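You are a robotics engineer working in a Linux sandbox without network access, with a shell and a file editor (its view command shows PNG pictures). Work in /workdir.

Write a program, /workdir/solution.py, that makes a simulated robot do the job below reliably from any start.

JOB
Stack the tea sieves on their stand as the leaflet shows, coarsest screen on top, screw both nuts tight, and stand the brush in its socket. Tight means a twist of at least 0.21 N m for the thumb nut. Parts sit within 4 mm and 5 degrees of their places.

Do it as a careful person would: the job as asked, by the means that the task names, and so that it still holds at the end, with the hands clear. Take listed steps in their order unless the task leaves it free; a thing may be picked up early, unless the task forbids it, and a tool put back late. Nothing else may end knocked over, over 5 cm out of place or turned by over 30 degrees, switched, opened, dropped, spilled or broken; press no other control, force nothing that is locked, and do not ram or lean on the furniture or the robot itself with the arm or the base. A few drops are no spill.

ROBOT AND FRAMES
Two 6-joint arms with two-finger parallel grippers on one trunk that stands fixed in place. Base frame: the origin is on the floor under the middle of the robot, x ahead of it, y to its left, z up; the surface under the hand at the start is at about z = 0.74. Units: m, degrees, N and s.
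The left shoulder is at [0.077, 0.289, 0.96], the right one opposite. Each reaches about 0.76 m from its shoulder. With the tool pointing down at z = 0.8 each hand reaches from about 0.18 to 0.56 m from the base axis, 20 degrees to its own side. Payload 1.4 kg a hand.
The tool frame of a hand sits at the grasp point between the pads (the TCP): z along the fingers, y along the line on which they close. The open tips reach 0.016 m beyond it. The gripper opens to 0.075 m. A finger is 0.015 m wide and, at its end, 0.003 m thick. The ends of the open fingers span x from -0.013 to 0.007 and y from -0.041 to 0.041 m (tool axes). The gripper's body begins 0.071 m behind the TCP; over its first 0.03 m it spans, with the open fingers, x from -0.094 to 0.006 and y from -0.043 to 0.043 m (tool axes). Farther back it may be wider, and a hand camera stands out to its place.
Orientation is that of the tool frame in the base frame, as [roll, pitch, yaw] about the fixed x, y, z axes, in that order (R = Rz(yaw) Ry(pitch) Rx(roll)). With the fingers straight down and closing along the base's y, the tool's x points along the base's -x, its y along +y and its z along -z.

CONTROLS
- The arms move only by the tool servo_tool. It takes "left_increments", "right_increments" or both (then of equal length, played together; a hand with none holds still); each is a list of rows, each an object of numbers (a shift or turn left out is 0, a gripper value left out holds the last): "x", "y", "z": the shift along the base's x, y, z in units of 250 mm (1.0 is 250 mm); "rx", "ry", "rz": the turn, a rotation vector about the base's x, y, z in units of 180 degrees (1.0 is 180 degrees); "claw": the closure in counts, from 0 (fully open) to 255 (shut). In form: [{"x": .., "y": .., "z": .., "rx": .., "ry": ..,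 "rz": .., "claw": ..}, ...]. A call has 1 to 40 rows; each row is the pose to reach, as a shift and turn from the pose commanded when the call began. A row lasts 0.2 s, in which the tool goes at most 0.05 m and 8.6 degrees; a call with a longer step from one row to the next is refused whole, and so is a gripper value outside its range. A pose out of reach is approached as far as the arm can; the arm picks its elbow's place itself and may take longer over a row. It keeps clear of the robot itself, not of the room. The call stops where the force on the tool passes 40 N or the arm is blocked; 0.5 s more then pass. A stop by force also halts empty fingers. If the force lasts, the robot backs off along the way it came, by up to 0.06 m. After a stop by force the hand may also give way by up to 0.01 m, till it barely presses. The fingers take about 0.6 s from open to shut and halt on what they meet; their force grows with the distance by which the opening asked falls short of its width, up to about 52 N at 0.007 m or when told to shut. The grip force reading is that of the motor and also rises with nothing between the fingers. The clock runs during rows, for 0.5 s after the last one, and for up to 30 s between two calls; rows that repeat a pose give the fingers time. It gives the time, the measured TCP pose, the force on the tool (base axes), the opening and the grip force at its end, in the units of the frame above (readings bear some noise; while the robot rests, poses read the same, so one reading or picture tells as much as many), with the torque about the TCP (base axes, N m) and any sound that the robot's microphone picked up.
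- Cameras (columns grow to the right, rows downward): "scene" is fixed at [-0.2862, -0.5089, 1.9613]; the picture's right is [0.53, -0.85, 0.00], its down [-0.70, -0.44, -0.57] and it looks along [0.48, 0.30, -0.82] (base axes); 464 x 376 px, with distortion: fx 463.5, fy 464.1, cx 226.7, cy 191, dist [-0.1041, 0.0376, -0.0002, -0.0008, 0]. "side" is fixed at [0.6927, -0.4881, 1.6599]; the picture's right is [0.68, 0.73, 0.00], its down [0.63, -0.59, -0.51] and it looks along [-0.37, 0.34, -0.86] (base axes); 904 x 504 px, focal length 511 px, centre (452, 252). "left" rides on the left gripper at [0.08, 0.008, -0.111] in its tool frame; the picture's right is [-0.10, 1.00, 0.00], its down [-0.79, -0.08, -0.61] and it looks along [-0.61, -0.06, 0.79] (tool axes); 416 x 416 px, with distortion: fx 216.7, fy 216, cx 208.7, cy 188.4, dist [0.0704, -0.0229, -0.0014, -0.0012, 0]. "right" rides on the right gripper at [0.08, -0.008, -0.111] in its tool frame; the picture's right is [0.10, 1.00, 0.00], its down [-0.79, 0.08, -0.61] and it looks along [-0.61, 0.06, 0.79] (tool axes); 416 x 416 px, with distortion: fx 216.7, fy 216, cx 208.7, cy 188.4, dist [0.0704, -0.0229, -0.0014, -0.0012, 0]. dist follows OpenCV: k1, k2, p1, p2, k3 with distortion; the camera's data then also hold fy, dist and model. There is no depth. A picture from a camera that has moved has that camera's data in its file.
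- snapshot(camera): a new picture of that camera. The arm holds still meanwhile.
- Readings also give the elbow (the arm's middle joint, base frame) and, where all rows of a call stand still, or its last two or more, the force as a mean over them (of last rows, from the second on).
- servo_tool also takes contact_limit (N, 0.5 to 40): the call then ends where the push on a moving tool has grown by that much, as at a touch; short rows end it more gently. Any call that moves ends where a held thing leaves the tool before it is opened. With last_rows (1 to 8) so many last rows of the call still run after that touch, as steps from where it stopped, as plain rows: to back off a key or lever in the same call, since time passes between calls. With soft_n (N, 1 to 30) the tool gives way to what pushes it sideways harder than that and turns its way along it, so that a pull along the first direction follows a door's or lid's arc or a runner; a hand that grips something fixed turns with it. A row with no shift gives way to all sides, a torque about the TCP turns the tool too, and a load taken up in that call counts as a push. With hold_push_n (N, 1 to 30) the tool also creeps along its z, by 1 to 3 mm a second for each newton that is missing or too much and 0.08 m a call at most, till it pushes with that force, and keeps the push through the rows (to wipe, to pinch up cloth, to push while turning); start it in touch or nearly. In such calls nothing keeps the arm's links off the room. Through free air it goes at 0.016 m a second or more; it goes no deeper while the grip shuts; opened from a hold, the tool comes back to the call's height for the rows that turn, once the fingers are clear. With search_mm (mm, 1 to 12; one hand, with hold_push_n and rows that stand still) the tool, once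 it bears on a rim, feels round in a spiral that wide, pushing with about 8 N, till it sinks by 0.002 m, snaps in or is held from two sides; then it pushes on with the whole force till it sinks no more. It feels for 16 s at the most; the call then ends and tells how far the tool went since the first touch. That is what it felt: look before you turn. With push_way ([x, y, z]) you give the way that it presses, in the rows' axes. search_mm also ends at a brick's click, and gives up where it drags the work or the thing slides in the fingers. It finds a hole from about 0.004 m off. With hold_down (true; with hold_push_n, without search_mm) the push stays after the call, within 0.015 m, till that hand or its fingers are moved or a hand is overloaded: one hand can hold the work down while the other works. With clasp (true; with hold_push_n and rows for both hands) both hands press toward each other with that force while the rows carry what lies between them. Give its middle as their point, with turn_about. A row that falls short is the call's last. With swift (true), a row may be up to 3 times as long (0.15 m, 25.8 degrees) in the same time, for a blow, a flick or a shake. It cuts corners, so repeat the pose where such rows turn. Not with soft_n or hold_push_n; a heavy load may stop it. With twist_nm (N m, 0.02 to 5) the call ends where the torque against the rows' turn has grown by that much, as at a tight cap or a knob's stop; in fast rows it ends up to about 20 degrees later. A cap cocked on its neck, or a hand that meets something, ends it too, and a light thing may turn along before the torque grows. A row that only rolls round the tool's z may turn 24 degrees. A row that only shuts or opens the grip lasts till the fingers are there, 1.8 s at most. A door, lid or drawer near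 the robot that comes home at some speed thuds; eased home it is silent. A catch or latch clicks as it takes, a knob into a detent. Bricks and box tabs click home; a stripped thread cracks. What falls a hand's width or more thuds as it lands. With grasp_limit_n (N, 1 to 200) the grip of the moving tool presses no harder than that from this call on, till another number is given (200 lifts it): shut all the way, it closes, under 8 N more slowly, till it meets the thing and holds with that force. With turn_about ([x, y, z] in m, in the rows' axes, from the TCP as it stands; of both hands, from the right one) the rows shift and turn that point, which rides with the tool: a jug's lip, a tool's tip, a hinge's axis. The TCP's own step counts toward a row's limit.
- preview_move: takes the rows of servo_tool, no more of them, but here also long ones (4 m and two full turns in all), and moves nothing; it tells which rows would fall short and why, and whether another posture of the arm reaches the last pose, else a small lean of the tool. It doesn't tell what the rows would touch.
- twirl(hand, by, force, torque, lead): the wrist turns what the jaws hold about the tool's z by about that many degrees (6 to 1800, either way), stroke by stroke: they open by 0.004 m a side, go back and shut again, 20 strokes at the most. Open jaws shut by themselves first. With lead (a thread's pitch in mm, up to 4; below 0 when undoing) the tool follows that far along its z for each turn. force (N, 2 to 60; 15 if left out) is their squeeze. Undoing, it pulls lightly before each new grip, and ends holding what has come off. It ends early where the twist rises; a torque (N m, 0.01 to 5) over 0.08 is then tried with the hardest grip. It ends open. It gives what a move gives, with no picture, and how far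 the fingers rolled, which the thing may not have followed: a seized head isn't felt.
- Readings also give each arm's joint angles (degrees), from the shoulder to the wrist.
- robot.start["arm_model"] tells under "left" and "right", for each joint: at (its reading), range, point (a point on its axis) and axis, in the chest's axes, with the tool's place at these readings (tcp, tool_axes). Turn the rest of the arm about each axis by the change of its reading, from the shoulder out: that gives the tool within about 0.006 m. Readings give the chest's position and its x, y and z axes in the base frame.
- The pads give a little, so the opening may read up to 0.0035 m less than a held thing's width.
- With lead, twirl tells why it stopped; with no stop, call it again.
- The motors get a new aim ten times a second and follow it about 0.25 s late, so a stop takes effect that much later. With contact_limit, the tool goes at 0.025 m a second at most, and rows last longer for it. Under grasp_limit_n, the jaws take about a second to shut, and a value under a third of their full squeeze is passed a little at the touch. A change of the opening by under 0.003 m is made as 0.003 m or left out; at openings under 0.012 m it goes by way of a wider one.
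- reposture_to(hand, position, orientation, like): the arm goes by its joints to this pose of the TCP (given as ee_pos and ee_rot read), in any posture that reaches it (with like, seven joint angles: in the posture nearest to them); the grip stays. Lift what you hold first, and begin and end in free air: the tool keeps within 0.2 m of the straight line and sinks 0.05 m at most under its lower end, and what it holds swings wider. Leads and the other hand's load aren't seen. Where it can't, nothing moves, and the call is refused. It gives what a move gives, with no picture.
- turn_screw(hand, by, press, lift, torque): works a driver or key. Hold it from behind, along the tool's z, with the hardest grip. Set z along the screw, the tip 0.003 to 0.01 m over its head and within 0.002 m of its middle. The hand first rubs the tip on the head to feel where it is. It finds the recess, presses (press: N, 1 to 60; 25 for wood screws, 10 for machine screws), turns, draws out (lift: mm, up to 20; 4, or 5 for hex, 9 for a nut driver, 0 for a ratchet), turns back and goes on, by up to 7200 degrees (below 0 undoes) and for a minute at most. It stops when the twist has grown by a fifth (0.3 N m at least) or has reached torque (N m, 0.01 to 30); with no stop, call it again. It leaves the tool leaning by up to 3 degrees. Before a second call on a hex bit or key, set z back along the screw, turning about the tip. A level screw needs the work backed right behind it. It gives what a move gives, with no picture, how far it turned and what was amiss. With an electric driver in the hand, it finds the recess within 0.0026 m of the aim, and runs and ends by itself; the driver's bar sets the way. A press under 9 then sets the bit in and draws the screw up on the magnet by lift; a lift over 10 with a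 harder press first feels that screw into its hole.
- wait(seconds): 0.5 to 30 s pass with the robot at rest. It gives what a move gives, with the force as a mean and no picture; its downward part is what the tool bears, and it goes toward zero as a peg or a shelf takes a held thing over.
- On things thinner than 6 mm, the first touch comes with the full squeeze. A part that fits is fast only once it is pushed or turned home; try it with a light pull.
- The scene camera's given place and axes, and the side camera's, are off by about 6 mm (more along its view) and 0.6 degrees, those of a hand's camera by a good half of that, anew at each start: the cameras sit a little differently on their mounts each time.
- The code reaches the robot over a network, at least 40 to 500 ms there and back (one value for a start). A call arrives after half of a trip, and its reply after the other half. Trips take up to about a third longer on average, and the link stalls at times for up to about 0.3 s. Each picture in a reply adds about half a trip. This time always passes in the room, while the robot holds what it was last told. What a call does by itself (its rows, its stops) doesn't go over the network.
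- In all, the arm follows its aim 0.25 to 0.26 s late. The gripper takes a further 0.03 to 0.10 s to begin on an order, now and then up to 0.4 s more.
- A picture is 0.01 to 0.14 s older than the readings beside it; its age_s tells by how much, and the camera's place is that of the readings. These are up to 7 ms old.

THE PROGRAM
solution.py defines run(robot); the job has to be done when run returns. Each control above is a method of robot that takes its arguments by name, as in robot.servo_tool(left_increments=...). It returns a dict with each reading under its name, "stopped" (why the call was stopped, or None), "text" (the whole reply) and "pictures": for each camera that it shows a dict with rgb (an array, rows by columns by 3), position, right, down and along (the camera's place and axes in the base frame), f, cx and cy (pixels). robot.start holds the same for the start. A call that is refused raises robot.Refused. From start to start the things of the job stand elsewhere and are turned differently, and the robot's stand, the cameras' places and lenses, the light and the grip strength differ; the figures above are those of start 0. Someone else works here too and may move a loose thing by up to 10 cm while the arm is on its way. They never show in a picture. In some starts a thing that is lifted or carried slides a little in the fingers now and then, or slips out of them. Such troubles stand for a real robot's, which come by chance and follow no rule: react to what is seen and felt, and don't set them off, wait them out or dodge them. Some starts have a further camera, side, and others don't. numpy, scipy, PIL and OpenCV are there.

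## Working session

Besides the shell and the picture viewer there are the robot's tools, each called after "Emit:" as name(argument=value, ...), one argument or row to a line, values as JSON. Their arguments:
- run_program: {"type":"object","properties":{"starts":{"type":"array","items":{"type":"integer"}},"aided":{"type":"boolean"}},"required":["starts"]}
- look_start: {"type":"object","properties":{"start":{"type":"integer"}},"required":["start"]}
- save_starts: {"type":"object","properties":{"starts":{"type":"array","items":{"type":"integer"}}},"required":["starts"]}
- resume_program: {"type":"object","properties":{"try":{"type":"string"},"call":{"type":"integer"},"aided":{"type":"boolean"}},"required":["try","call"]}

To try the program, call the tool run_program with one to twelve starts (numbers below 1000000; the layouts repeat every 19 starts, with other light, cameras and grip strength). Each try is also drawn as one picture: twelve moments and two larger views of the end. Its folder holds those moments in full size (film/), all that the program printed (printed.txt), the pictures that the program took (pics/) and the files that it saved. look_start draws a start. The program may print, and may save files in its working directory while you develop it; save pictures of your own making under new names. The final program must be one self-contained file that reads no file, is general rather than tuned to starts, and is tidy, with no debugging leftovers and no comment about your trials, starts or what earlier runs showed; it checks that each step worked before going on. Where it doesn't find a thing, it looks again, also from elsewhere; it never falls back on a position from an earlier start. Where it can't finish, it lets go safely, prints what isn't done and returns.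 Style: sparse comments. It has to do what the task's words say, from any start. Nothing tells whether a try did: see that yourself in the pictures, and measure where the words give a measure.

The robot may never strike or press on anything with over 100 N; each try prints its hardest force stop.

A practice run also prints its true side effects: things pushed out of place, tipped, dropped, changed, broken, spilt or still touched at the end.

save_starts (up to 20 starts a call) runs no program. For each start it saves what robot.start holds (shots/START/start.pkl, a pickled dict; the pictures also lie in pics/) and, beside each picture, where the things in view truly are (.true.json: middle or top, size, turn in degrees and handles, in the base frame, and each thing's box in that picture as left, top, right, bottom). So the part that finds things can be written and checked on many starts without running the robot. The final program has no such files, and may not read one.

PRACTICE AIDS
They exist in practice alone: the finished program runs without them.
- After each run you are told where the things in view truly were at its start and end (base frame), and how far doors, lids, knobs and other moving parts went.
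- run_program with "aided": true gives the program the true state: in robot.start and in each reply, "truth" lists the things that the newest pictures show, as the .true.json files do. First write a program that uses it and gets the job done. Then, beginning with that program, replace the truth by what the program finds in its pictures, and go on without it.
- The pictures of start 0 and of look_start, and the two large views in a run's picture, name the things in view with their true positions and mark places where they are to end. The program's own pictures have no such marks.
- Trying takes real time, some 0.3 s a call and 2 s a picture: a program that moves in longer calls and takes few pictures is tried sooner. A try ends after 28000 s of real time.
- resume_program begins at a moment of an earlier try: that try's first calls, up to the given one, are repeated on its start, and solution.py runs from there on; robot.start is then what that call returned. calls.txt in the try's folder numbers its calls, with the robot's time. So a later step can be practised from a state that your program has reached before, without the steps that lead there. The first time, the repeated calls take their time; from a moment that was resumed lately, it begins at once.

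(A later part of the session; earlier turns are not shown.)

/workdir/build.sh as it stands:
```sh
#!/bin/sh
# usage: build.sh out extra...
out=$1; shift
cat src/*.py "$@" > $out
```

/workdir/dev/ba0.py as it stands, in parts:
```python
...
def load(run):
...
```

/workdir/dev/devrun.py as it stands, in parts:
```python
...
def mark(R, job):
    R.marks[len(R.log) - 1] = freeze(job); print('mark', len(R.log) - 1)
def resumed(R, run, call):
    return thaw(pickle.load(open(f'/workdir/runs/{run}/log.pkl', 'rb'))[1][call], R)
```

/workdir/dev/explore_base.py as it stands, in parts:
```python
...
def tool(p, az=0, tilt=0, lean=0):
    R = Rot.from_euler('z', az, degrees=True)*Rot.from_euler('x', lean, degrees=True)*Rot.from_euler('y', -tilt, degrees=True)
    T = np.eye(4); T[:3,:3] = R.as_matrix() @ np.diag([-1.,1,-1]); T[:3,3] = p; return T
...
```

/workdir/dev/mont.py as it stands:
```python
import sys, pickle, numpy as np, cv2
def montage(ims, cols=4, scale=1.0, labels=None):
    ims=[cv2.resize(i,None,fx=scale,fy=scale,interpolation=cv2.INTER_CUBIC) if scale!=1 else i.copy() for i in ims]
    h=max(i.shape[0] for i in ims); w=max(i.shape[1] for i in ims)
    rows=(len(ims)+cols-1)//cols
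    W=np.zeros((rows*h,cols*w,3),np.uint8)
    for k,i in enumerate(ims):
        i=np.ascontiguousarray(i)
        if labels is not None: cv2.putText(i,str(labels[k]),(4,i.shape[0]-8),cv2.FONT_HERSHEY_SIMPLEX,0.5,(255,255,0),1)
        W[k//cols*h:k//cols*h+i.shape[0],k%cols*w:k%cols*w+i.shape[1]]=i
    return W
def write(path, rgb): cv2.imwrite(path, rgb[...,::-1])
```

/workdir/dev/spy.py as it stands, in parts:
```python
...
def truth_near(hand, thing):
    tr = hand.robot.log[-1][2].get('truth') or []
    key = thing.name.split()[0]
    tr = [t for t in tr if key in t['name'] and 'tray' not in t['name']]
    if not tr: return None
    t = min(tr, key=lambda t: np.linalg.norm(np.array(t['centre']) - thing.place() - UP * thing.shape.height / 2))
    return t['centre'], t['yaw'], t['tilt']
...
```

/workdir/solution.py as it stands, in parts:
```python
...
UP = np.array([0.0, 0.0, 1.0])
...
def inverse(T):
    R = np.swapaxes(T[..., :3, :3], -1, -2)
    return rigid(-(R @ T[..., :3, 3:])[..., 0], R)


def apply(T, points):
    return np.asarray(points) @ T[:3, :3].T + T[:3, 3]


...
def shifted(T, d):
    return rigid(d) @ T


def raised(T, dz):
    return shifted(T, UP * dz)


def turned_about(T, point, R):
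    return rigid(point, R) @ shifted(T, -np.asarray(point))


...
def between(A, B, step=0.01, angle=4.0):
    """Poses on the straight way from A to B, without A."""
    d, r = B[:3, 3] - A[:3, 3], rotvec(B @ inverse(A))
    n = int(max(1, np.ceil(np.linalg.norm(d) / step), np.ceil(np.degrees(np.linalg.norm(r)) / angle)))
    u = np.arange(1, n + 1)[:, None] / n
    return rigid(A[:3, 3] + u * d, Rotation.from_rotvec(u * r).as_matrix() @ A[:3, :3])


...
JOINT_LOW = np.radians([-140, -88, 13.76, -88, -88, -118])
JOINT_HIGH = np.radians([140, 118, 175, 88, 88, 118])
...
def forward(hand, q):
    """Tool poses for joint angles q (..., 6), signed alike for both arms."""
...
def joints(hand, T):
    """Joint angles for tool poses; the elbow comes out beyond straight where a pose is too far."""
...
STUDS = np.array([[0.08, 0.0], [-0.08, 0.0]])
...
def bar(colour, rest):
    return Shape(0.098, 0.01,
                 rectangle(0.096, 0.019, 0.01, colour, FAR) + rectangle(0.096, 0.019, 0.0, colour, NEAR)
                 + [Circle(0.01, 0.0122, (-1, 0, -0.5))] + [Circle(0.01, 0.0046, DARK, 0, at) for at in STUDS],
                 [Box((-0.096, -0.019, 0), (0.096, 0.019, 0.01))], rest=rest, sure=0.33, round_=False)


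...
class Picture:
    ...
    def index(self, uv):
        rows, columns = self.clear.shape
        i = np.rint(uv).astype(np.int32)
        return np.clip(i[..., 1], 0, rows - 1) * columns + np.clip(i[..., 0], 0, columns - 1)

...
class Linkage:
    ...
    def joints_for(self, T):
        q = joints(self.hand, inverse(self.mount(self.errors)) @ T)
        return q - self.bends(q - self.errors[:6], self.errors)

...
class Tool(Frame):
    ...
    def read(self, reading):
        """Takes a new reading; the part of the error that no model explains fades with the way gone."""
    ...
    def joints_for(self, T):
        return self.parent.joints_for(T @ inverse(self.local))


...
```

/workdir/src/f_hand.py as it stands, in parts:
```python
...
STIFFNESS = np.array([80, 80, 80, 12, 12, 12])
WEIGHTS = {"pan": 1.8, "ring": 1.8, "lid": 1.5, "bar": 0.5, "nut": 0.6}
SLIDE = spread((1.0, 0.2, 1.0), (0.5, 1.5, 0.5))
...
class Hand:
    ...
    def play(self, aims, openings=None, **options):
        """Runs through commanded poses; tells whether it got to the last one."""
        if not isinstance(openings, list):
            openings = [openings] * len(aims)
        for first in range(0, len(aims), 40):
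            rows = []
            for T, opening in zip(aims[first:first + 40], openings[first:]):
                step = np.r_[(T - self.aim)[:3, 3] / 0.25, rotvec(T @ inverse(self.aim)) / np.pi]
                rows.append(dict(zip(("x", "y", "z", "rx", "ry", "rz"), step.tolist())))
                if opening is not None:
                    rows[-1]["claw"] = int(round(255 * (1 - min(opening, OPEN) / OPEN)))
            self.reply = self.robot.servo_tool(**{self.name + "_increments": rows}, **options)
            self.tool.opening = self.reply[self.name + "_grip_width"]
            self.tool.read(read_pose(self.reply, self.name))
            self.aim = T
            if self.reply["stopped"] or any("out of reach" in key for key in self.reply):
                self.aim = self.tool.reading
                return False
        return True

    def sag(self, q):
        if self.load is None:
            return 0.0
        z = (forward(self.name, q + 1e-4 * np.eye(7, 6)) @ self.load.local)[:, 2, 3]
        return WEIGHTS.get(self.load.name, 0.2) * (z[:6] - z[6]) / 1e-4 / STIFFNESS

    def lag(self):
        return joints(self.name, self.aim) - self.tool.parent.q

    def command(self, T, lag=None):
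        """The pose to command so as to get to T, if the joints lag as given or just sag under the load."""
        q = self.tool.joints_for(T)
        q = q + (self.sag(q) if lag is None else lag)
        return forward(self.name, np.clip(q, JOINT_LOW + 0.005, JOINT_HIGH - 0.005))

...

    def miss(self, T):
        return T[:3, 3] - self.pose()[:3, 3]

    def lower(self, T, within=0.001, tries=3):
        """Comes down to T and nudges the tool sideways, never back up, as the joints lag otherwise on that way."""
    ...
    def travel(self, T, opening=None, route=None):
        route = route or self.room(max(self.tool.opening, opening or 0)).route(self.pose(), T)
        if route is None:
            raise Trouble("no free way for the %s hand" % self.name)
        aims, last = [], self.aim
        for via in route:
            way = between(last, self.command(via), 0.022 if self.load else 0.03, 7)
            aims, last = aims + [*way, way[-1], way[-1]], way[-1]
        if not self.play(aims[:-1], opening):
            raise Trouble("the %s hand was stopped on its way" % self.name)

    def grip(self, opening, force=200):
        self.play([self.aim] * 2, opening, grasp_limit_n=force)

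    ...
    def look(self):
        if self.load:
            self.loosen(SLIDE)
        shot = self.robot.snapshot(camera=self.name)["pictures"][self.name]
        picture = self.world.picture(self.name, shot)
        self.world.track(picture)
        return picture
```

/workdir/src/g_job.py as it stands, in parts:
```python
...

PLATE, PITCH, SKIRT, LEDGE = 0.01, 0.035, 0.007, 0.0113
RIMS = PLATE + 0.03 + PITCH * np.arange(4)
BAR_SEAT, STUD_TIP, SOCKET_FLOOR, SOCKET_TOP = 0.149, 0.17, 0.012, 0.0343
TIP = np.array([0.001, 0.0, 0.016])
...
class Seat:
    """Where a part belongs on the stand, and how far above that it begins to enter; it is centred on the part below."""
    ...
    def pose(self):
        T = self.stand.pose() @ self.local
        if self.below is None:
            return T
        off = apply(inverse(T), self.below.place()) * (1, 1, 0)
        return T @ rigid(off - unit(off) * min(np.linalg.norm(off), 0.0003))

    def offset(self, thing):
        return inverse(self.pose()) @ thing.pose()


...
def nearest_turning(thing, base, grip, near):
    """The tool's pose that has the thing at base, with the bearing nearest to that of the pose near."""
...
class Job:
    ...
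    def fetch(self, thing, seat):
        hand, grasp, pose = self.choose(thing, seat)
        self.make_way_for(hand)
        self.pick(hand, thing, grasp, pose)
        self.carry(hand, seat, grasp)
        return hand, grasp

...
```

```bash
cd /workdir
python3 - <<'E'
p='/workdir/src/g_job.py'; s=open(p).read()
s=s.replace("PLATE, PITCH, SKIRT, LEDGE = 0.01, 0.035, 0.007, 0.0113","PLATE, PITCH, SKIRT, LEDGE = 0.01, 0.034, 0.008, 0.011")
s=s.replace("BAR_SEAT, STUD_TIP, SOCKET_FLOOR, SOCKET_TOP = 0.149, 0.17, 0.012, 0.0343","BAR_SEAT, STUD_TIP, SOCKET_FLOOR, SOCKET_TOP = 0.147, 0.17, 0.0105, 0.0343")
open(p,'w').write(s)
p='/workdir/src/f_hand.py'; s=open(p).read()
old=s[s.index('    def lag(self):'):s.index('    def miss(self')]
s=s.replace(old,'''    def command(self, T, near=False):
        """The pose to command so as to get to T. On a short way part of the joints' present lag stays."""
        q = self.tool.joints_for(T)
        aim = q + self.sag(q)
        if near:
            now = joints(self.name, self.aim)
            aim += 0.6 * np.clip(now - self.tool.parent.q - self.sag(q), -0.015, 0.015)
            aim += FRICTION * np.tanh((aim - now) / 0.004)
        return forward(self.name, np.clip(aim, JOINT_LOW + 0.005, JOINT_HIGH - 0.005))

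    def glide(self, T, step=0.01, opening=None, **options):
        way = between(self.aim, self.command(T, near=True), step, 7)
        return self.play([*way, way[-1]], opening, **options)

''')
s=s.replace("WEIGHTS =","FRICTION = np.radians([0.12, 0.28, 0.1, 0.18, 0.2, 0.2])\nWEIGHTS =")
s=s.replace('''        if not isinstance(openings, list):
            openings = [openings] * len(aims)
''','''        if not isinstance(openings, list):
            openings = [openings] * len(aims)
        steps = [(T, opening) for A, B, opening in zip([self.aim, *aims], aims, openings)
                 for T in between(A, B, 0.045, 8.2)]
        aims, openings = zip(*steps)
''')
s=s.replace("way = between(last, self.command(via), 0.022 if self.load else 0.03, 7)","way = between(last, self.command(via), 0.022 if self.load else 0.03, 7.5)")
open(p,'w').write(s)
E
cat > dev/m2.py <<'E'
def main(R):
    np.set_printoptions(precision=1, suppress=True)
    job = resumed(R, '009_start12', 39); t = job.world.things; bar = t[9]
    seat = Seat(job.stand, 0.147, 0.023)
    hand, grasp = job.fetch(bar, seat); hand.grip(0, 50); mark(R, job); near = hand.pose()
    def holes():
        T = seat.offset(bar); p = apply(T, np.c_[STUDS, [0, 0]]); p = p[np.argsort(-p[:, 0])]
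        return (p - np.c_[STUDS, [seat.entry] * 2]) * 1e3
    for trial in range(14):
        tip = np.radians(1.3) * (trial % 2)
        def target(h):
            T = raised(nearest_turning(bar, seat.pose(), inverse(bar.local), near), h)
            return turned_about(T, raised(seat.pose(), h)[:3, 3], Rotation.from_rotvec(T[:3, 1] * -tip).as_matrix())
        hand.look(); hand.lower(target(seat.entry + .012), .002, 1); hand.lower(target(seat.entry + .004), .0008, 3)
        out = [str(holes().ravel())]
        hand.glide(target(seat.entry - .005), .003); out.append(str(holes().ravel())); base = hand.aim
        for r in (.003, .005):
            if holes()[:, 2].max() < -2.5: break
            hand.play([shifted(base, np.array([r * min(a / 12, 1) * np.cos(a), r * min(a / 12, 1) * np.sin(a), -r * .7 * min(a / 12, 1)])) for a in np.arange(1, 20) * .95] + [raised(base, -r * .7)])
            out.append('S' + str(holes().ravel()))
        print(trial % 2, ' '.join(out), truth_near(hand, bar), hand.reply[hand.name + '_ft_force'][2])
        hand.travel(None, route=[raised(hand.pose(), .012), target(seat.entry + .025)])
E
./build.sh solution.py dev/devrun.py dev/spy.py dev/m2.py
```

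```text
(no output)
```

Emit:
resume_program(
  try="009_start12",
  call=39,
  aided=true,
)

```text
start 12: the program ran to its end; ended at 307 s after 115 calls; force stops 0; side effects: sieve bar is still touched; picture: runs/011_start12/film.png
truly, at the start (base frame, m): sieve stand middle [0.458, 0.045, 0.825], turned -92.0 degrees; catch pan middle [0.456, 0.385, 0.759], turned 88.0 degrees; sieve ring middle [0.324, 0.391, 0.765], turned 88.0 degrees; fine screen middle [0.318, -0.322, 0.756], turned 90.0 degrees; sieve ring middle [0.319, 0.259, 0.765], turned 88.0 degrees; medium screen middle [0.444, -0.197, 0.756], turned 110.0 degrees; sieve ring middle [0.451, 0.254, 0.765], turned 88.0 degrees; coarse screen middle [0.318, -0.196, 0.756], turned 130.0 degrees; sieve lid middle [0.442, -0.321, 0.761], turned 90.0 degrees; clamp bar middle [0.31, 0.04, 0.761], turned -90.0 degrees; screen brush middle [0.254, -0.045, 0.794], turned 90.0 degrees; thumb nut middle [0.255, 0.115, 0.752], turned 90.0 degrees; thumb nut middle [0.255, 0.045, 0.752], turned 90.0 degrees; ring tray middle [0.387, 0.322, 0.746], turned -92.0 degrees; clamp tray middle [0.285, 0.04, 0.752], turned -90.0 degrees; screen tray middle [0.381, -0.259, 0.746], turned -90.0 degrees
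truly, at the end (base frame, m): sieve stand middle [0.458, 0.045, 0.825], turned -92.0 degrees; catch pan middle [0.456, 0.385, 0.759], turned 88.0 degrees; sieve ring middle [0.324, 0.391, 0.765], turned 88.0 degrees; fine screen middle [0.318, -0.322, 0.756], turned 90.0 degrees; sieve ring middle [0.319, 0.259, 0.765], turned 88.0 degrees; medium screen middle [0.444, -0.197, 0.756], turned 110.0 degrees; sieve ring middle [0.451, 0.254, 0.765], turned 88.0 degrees; coarse screen middle [0.318, -0.196, 0.756], turned 130.0 degrees; sieve lid middle [0.442, -0.321, 0.761], turned 90.0 degrees; clamp bar middle [0.461, 0.045, 0.939], turned -92.0 degrees; screen brush middle [0.408, -0.031, 0.801], turned 143.0 degrees; thumb nut middle [0.255, 0.116, 0.752], turned 90.0 degrees; thumb nut middle [0.255, 0.045, 0.752], turned 90.0 degrees; clamp tray middle [0.285, 0.04, 0.752], turned -90.0 degrees; screen tray middle [0.381, -0.259, 0.746], turned -90.0 degrees; ring tray middle [0.387, 0.322, 0.746], turned -92.0 degrees
bar ('left', [-5.0, 0.0, 17.0], 22, 'az', -89)
  @8 held 0.0372 0.84 [11.2 -0.2 -2.1] tilt 0.4 [2.2, -1.1, -2.1]
  @9 over [ 1.9 -0.8 49.8] tilt 0.2 az -91
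mark 10
0 [ 0.3 -0.5  5.4  0.3 -0.3  5.2] [ 0.1 -0.4 -3.7  0.1 -0.6 -3.9] ([0.459, 0.045, 0.909], -92.0, 1) -0.2
1 [ 0.4 -0.6  7.8  0.4  0.2  4. ] [0.9 1.3 4.7 1.  0.4 0.7] S[-0.   2.   4.8  0.   0.7  0.5] S[-0.1  2.6  4.6 -0.   0.9  0.6] ([0.461, 0.045, 0.916], -92.0, 1) 4.7
0 [0.4 0.4 3.8 0.4 0.1 4.1] [-0.5  2.1  2.1 -0.5  1.1  1.3] S[-0.1  1.4  2.4 -0.1  1.2  1.3] S[0.1 2.2 2.3 0.1 2.1 1.5] ([0.462, 0.046, 0.915], -92.0, 1) 3.5
1 [0.4 0.2 6.9 0.4 0.7 3. ] [0.4 1.1 4.6 0.5 0.4 0.5] S[-0.1  2.3  5.1  0.   1.   0.9] S[0.2 2.2 4.3 0.3 0.6 0.1] ([0.461, 0.045, 0.916], -92.0, 1) 4.2
0 [ 0.5 -2.1  4.1  0.5 -1.3  4.4] [-1.  -0.2 -3.3 -1.  -0.1 -3.6] ([0.459, 0.046, 0.909], -92.0, 0) 0.3
1 [-0.2  0.2  6.9 -0.1  0.   3. ] [1.5 0.3 5.4 1.6 0.2 1. ] S[0.1 2.3 5.1 0.2 1.2 0.7] S[1.  1.9 3.9 1.1 0.9 0.1] ([0.461, 0.045, 0.915], -92.0, 1) 4.2
0 [0.3 0.4 2.7 0.3 0.2 2.6] [-0.1  1.1  2.2 -0.1  0.8  1.6] S[-0.1  1.9  2.2 -0.1  1.1  1.6] S[1.  2.5 2.2 1.  2.5 1.3] ([0.462, 0.044, 0.915], -92.0, 1) 4.4
1 [-0.2 -0.3  7.  -0.1 -0.1  3.2] [0.5 0.8 4.7 0.5 0.7 0.7] S[0.1 1.6 5.4 0.2 0.9 0.8] S[0.1 2.1 4.7 0.2 1.2 0.4] ([0.461, 0.045, 0.916], -92.0, 1) 5.5
0 [-0.3  0.7  3.  -0.3 -0.2  3.8] [1.1 1.5 2.4 1.1 1.7 1.6] S[1.  2.2 2.1 1.  2.1 1.4] S[2.3 4.2 2.4 2.3 4.2 1.4] ([0.464, 0.043, 0.915], -92.0, 2) 3.6
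1 [0.8 1.4 7.2 0.8 1.6 3.6] [0.6 2.2 5.6 0.7 2.  1.2] S[-0.2  3.6  5.7 -0.1  2.6  1.3] S[-0.   3.7  5.4  0.1  2.6  1. ] ([0.463, 0.046, 0.916], -92.0, 2) 4.7
0 [0.2 0.6 6.  0.2 0.6 5.7] [0.8 1.7 1.7 0.8 1.5 1.1] S[1.  2.6 1.8 1.  2.2 1. ] S[2.2 5.  2.6 2.2 4.4 1.2] ([0.464, 0.044, 0.915], -92.0, 2) 4.9
1 [0.  0.4 6.6 0.1 0.7 3.2] [0.1 1.1 5.4 0.1 0.7 1.1] S[0.1 1.9 5.5 0.2 0.9 0.7] S[ 1.   2.4  4.   1.1  1.5 -1.1] ([0.462, 0.046, 0.915], -91.0, 1) 5.2
0 [0.4 0.5 2.4 0.4 0.6 2.6] [0.7 0.7 2.2 0.7 0.9 1.9] S[1.2 1.4 2.5 1.2 0.9 1.8] S[1.5 4.2 3.1 1.5 3.9 1.8] ([0.463, 0.043, 0.915], -92.0, 2) 5.8
1 [0.  0.6 5.9 0.1 0.6 2.1] [0.6 1.4 4.5 0.6 1.  0.1] S[ 1.1  1.9  4.1  1.1  0.8 -0.5] S[ 2.1  3.7  5.   2.2  3.2 -1.1] ([0.463, 0.043, 0.915], -92.0, 1) 5.3
calls 115 real 509
```

```bash
cd /workdir; head -3 runs/011_start12/calls.txt; sed -n '39,52p' runs/011_start12/calls.txt | tr '\n' ';'; tail -1 runs/011_start12/calls.txt
cat > dev/m2.py <<'E'
def main(R):
    np.set_printoptions(precision=1, suppress=True)
    job = resumed(R, '011_start12', 10); t = job.world.things; bar = t[9]
    seat = Seat(job.stand, 0.147, 0.023)
    hand = job.hands[0]; near = hand.pose()
    def holes():
        T = seat.offset(bar); p = apply(T, np.c_[STUDS, [0, 0]]); p = p[np.argsort(-p[:, 0])]
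        return (p - np.c_[STUDS, [seat.entry] * 2]) * 1e3
    way = seat.pose()[:3, 1]
    for trial in range(12):
        mode = trial % 3
        def target(h, roll=0, off=0):
            T = raised(nearest_turning(bar, seat.pose(), inverse(bar.local), near), h)
            return shifted(turned_about(T, raised(seat.pose(), h)[:3, 3], Rotation.from_rotvec(np.cross(UP, way) * np.radians(roll)).as_matrix()), way * off)
        hand.look(); e = seat.entry
        if mode == 0:
            hand.lower(target(e + .012), .002, 1); hand.lower(target(e + .002, 0, .001), .002, 1); out = [str(holes().ravel())]
            hand.play([hand.aim] * 2, hold_push_n=3, search_mm=4, push_way=[0, 0, -1]); out.append(str(holes().ravel()))
            out.append(' | '.join(l for l in hand.reply['text'].split('\n') if 'search' in l or 'stopped' in l or 'touch' in l)[:200]); hand.aim = hand.tool.reading
        else:
            s = 1 if mode == 1 else -1; roll = -9 * s
            hand.lower(target(e + .012, roll, s * .002), .002, 1); hand.lower(target(e + .004, roll, s * .002), .001, 2); out = [str(holes().ravel())]
            hand.glide(target(e - .003, roll, s * .002), .003); out.append(str(holes().ravel()))
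            hand.glide(target(e - .004, roll, -s * .006), .002); out.append(str(holes().ravel()))
            hand.glide(target(e - .006, 0, -s * .004), .002); out.append(str(holes().ravel()))
        print(mode, ' '.join(out), truth_near(hand, bar), hand.reply[hand.name + '_ft_force'][2])
        hand.travel(None, route=[raised(hand.pose(), .012), target(seat.entry + .025)])
E
./build.sh solution.py dev/devrun.py dev/spy.py dev/m2.py
```

```text
1 2.1 s servo_tool
2 2.3 s snapshot
3 9.5 s servo_tool
39 68.8 s snapshot;40 72.0 s servo_tool;41 72.2 s snapshot;42 74.4 s servo_tool;43 74.7 s snapshot;44 76.5 s servo_tool;45 78.3 s servo_tool;46 79.6 s servo_tool;47 79.9 s snapshot;48 84.2 s servo_tool;49 85.3 s servo_tool;50 85.6 s snapshot;51 87.2 s servo_tool;52 88.4 s servo_tool;154 307.4 s servo_tool
```

Emit:
resume_program(
  try="011_start12",
  call=49,
  aided=true,
)

```text
start 12: the program ran to its end; ended at 258 s after 78 calls; force stops 0; side effects: sieve bar is still touched; picture: runs/012_start12/film.png
truly, at the start (base frame, m): sieve stand middle [0.458, 0.045, 0.825], turned -92.0 degrees; catch pan middle [0.456, 0.385, 0.759], turned 88.0 degrees; sieve ring middle [0.324, 0.391, 0.765], turned 88.0 degrees; fine screen middle [0.318, -0.322, 0.756], turned 90.0 degrees; sieve ring middle [0.319, 0.259, 0.765], turned 88.0 degrees; medium screen middle [0.444, -0.197, 0.756], turned 110.0 degrees; sieve ring middle [0.451, 0.254, 0.765], turned 88.0 degrees; coarse screen middle [0.318, -0.196, 0.756], turned 130.0 degrees; sieve lid middle [0.442, -0.321, 0.761], turned 90.0 degrees; clamp bar middle [0.31, 0.04, 0.761], turned -90.0 degrees; screen brush middle [0.254, -0.045, 0.794], turned 90.0 degrees; thumb nut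 middle [0.255, 0.115, 0.752], turned 90.0 degrees; thumb nut middle [0.255, 0.045, 0.752], turned 90.0 degrees; ring tray middle [0.387, 0.322, 0.746], turned -92.0 degrees; clamp tray middle [0.285, 0.04, 0.752], turned -90.0 degrees; screen tray middle [0.381, -0.259, 0.746], turned -90.0 degrees
truly, at the end (base frame, m): sieve stand middle [0.458, 0.045, 0.825], turned -92.0 degrees; catch pan middle [0.456, 0.385, 0.759], turned 88.0 degrees; sieve ring middle [0.324, 0.391, 0.765], turned 88.0 degrees; fine screen middle [0.318, -0.322, 0.756], turned 90.0 degrees; sieve ring middle [0.319, 0.259, 0.765], turned 88.0 degrees; medium screen middle [0.444, -0.197, 0.756], turned 110.0 degrees; sieve ring middle [0.451, 0.254, 0.765], turned 88.0 degrees; coarse screen middle [0.318, -0.196, 0.756], turned 130.0 degrees; sieve lid middle [0.442, -0.321, 0.761], turned 90.0 degrees; clamp bar middle [0.461, 0.049, 0.932], turned -92.0 degrees; screen brush middle [0.408, -0.031, 0.801], turned 143.0 degrees; thumb nut middle [0.255, 0.116, 0.752], turned 90.0 degrees; thumb nut middle [0.255, 0.045, 0.752], turned 90.0 degrees; clamp tray middle [0.285, 0.04, 0.752], turned -90.0 degrees; screen tray middle [0.381, -0.259, 0.746], turned -90.0 degrees; ring tray middle [0.387, 0.322, 0.746], turned -92.0 degrees
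 2. ] [  2.5  -0.8 -10.1   2.5   1.7  -9.9] the left tool went since the first touch: [-0.0009, -0.0011, -0.012] | stopped in row 2 (left hand): it sank and bears again, or is held from two sides; the commanded pose is now the measured one ([0.46, 0.044, 0.904], -93.0, 9) 0.8
1 [-0.5  2.   3.2 -0.5  2.1  3.6] [0.6 3.7 3.2 0.6 3.6 2.2] [1.6 2.2 3.8 1.6 2.1 2.2] [ -0.3  -2.8 -10.5  -0.3  -3.   -9.5] ([0.457, 0.046, 0.903], -92.0, 1) 0.2
2 [-0.4 -1.4  1.6 -0.4 -2.   1.8] [ 0.3 -1.8 -2.3  0.3 -1.7 -2.2] [-1.  -0.1 -4.4 -1.  -0.1 -3. ] [-0.5 -0.6 -8.  -0.5 -0.3 -9. ] ([0.459, 0.046, 0.904], -92.0, 1) 0.8
0 [0.1 1.6 1.8 0.1 1.1 2.1] [ 0.3 -2.6 -9.1  0.4  3.1 -5.9] the left tool went since the first touch: [-0.0021, -0.0025, -0.0094] | stopped in row 2 (left hand): it sank and bears again, or is held from two sides; the commanded pose is now the measured one ([0.46, 0.045, 0.906], -94.0, 7) 0.1
1 [0.6 2.6 5.3 0.6 2.6 4.6] [0.3 3.  3.4 0.3 3.  2.7] [2.3 2.1 3.9 2.3 1.8 2.5] [0.7 2.  2.3 0.7 2.3 1. ] ([0.462, 0.045, 0.915], -92.0, 3) 3.4
2 [ 0.3 -0.9  0.3  0.3 -1.3  0.6] [ 1.2 -1.6 -4.2  1.2 -1.6 -3.9] [-0.8 -0.  -2.2 -0.8  0.1 -2.1] [-0.1 -0.7 -8.6 -0.1 -0.2 -9.1] ([0.459, 0.046, 0.904], -92.0, 2) 0.1
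0 [0.5 1.7 2.1 0.5 1.3 1.9] [  1.1  -1.7 -11.7   1.4  -0.2 -21.5] the left tool went since the first touch: [-0.0045, -0.0004, -0.019] | stopped in row 2 (left hand): it sank and bears again, or is held from two sides; the commanded pose is now the measured one ([0.459, 0.045, 0.896], -92.0, 5) -1.3
1 [-0.6  2.3  3.3 -0.6  1.9  3.3] [-0.3  2.1  2.9 -0.3  2.   2.5] [0.5 1.9 3.7 0.5 1.  2.3] [  0.9  -3.4 -10.    0.9  -2.9  -9.1] ([0.457, 0.045, 0.903], -92.0, 1) -0.3
2 [-0.1 -0.9  4.5 -0.1 -1.3  4.8] [ 0.2 -2.3 -6.9  0.2 -2.1 -6.9] [-0.8 -0.5 -4.5 -0.8 -0.2 -3.5] [ 0.1 -0.9 -7.9  0.1 -0.4 -7.9] ([0.459, 0.046, 0.905], -92.0, 2) 0.1
0 [-0.4  0.4  3.2 -0.4  0.7  3.5] [  1.6  -1.6 -10.1   1.8   3.2  -3.6] the left tool went since the first touch: [-0.0019, -0.003, -0.0082] | stopped in row 2 (left hand): it sank and bears again, or is held from two sides; the commanded pose is now the measured one ([0.46, 0.044, 0.906], -93.0, 7) -0.1
1 [-0.8  1.5  2.8 -0.8  1.7  3.1] [1.5 3.2 3.  1.5 3.  2.5] [2.  2.6 4.4 2.  2.4 2.6] [-0.5 -3.1 -9.9 -0.5 -2.9 -9.3] ([0.457, 0.046, 0.903], -92.0, 1) -0.2
2 [-0.8 -1.4  3.9 -0.8 -1.4  4.8] [ 0.  -1.6 -3.2  0.  -1.5 -3.2] [-0.6 -0.7 -6.2 -0.6 -0.3 -5.1] [-0.5 -0.7 -8.4 -0.5 -0.3 -8.7] ([0.459, 0.046, 0.904], -92.0, 2) 1.4
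calls 78 real 354
```

```bash
cd /workdir
cat > tmp/x.py <<'E'
exec(open('/workdir/dev/lib.py').read())
L,M=pickle.load(open('runs/009_start12/log.pkl','rb'))
print(L[74][2]['left_ee_pos'],L[74][2]['left_ee_rot'])
for r in L[76][1]['left_increments']: print(np.array([r['x'],r['y'],r['z']])*250, np.array([r['rx'],r['ry'],r['rz']])*180)
print(L[76][2]['text'][:400]); print([(t['name'],t['centre'],t['tilt']) for t in L[77][2]['truth']])
E
python3 tmp/x.py; python3 - <<'E'
import cv2
im=cv2.imread('/workdir/runs/009_start12/film.png'); print(im.shape)
E
ls runs/009_start12/film
```

```text
[0.2442, 0.0314, 0.7827] [-177.2, 28.1, 105.3]
[ 0.38  2.31 -9.95] [-0.05  0.31 -0.07]
[ 0.38  2.31 -9.95] [-0.05  0.31 -0.07]
[ 0.38  2.31 -9.95] [-0.05  0.31 -0.07]
[14.64  9.7   4.84] [ 0.04  0.13 -0.04]
[28.89 17.1  19.62] [ 0.14 -0.04 -0.01]
[43.15 24.49 34.4 ] [ 0.23 -0.22  0.02]
[57.4  31.89 49.19] [ 0.33 -0.39  0.05]
[71.66 39.28 63.97] [ 0.43 -0.57  0.08]
[85.91 46.68 78.75] [ 0.52 -0.74  0.11]
[100.17  54.07  93.54] [ 0.62 -0.92  0.14]
[114.42  61.47 108.32] [ 0.71 -1.1   0.16]
[128.68  68.86 123.1 ] [ 0.81 -1.27  0.19]
[142.93  76.26 137.89] [ 0.91 -1.45  0.22]
[157.19  83.65 152.67] [ 1.   -1.62  0.25]
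[157.19  83.65 152.67] [ 1.   -1.62  0.25]
[157.19  83.65 152.67] [ 1.   -1.62  0.25]
[177.33  86.32 152.68] [ 1.29 -2.47 -1.49]
[197.47  88.99 152.69] [ 1.57 -3.31 -3.24]
[217.61  91.66 152.7 ] [ 1.85 -4.16 -4.98]
[217.61  91.66 152.7 ] [ 1.85 -4.16 -4.98]
t: 132.7
left_ee_pos: [0.4448, 0.1226, 0.9331]
left_ee_rot: [-177.9, 26.2, 99.7]
left_ft_force: [-12.4, 2.3, -2.4]
left_wrist_torque: [0.0, 0.01, 0.09]
left_grip_width: 0.0281
left_grasp_force: 28.6
left_joint angles: [20.4, 28.0, 0.0, 80.0, 60.0, 66.4, -57.9]
left_elbow: [0.195, 0.25, 1.193]
right_ee_pos: [0.2818, -0.4205, 1.0003]
right_ee_rot: [-179.9, 8.2, -171.2]
right_ft_force: [-0.5, 0.6, -0
[('sieve stand', [0.458, 0.045, 0.825], 0), ('catch pan', [0.456, 0.385, 0.759], 0), ('sieve ring', [0.324, 0.391, 0.765], 0), ('fine screen', [0.318, -0.322, 0.756], 0), ('sieve ring', [0.319, 0.259, 0.765], 0), ('medium screen', [0.444, -0.197, 0.756], 0), ('sieve ring', [0.451, 0.254, 0.765], 0), ('coarse screen', [0.318, -0.196, 0.756], 0), ('sieve lid', [0.442, -0.321, 0.761], 0), ('clamp bar', [0.542, 0.044, 0.75], 16), ('screen brush', [0.408, -0.031, 0.801], 0), ('thumb nut', [0.261, 0.113, 0.752], 0), ('thumb nut', [0.443, 0.125, 0.911], 3), ('clamp tray', [0.291, 0.038, 0.752], 0), ('ring tray', [0.387, 0.322, 0.746], 0), ('screen tray', [0.381, -0.259, 0.746], 0)]
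(1000, 1280, 3)
00_0s.png
01_18s.png
02_34s.png
03_47s.png
04_59s.png
05_72s.png
06_78s.png
07_93s.png
08_105s.png
09_118s.png
10_133s.png
11_145s.png
```

```bash
cd /workdir; ls; ls src dev; wc -l src/*.py
```

```text
build.sh
dev
pics
runs
shots
solution.py
src
start0
tmp
dev:
ba0.py
ba1.py
ba2.py
devrun.py
e1.py
e2.py
e2a.py
e2b.py
e5.py
explore_base.py
fing.py
g0.py
g1.py
h_err.py
lagdata.py
lib.py
m1.py
m2.py
mont.py
p1.py
p2.py
rp.py
spy.py
t1.py
t2.py
t2b.py
t3.py
t4.py
t5.py
t6.py
t7.py
t_kin.py
vis0.py

src:
a_geom.py
b_shapes.py
c_vision.py
d_world.py
e_plan.py
f_hand.py
g_job.py
  148 src/a_geom.py
  204 src/b_shapes.py
  170 src/c_vision.py
  296 src/d_world.py
  141 src/e_plan.py
  115 src/f_hand.py
  199 src/g_job.py
 1273 total
```

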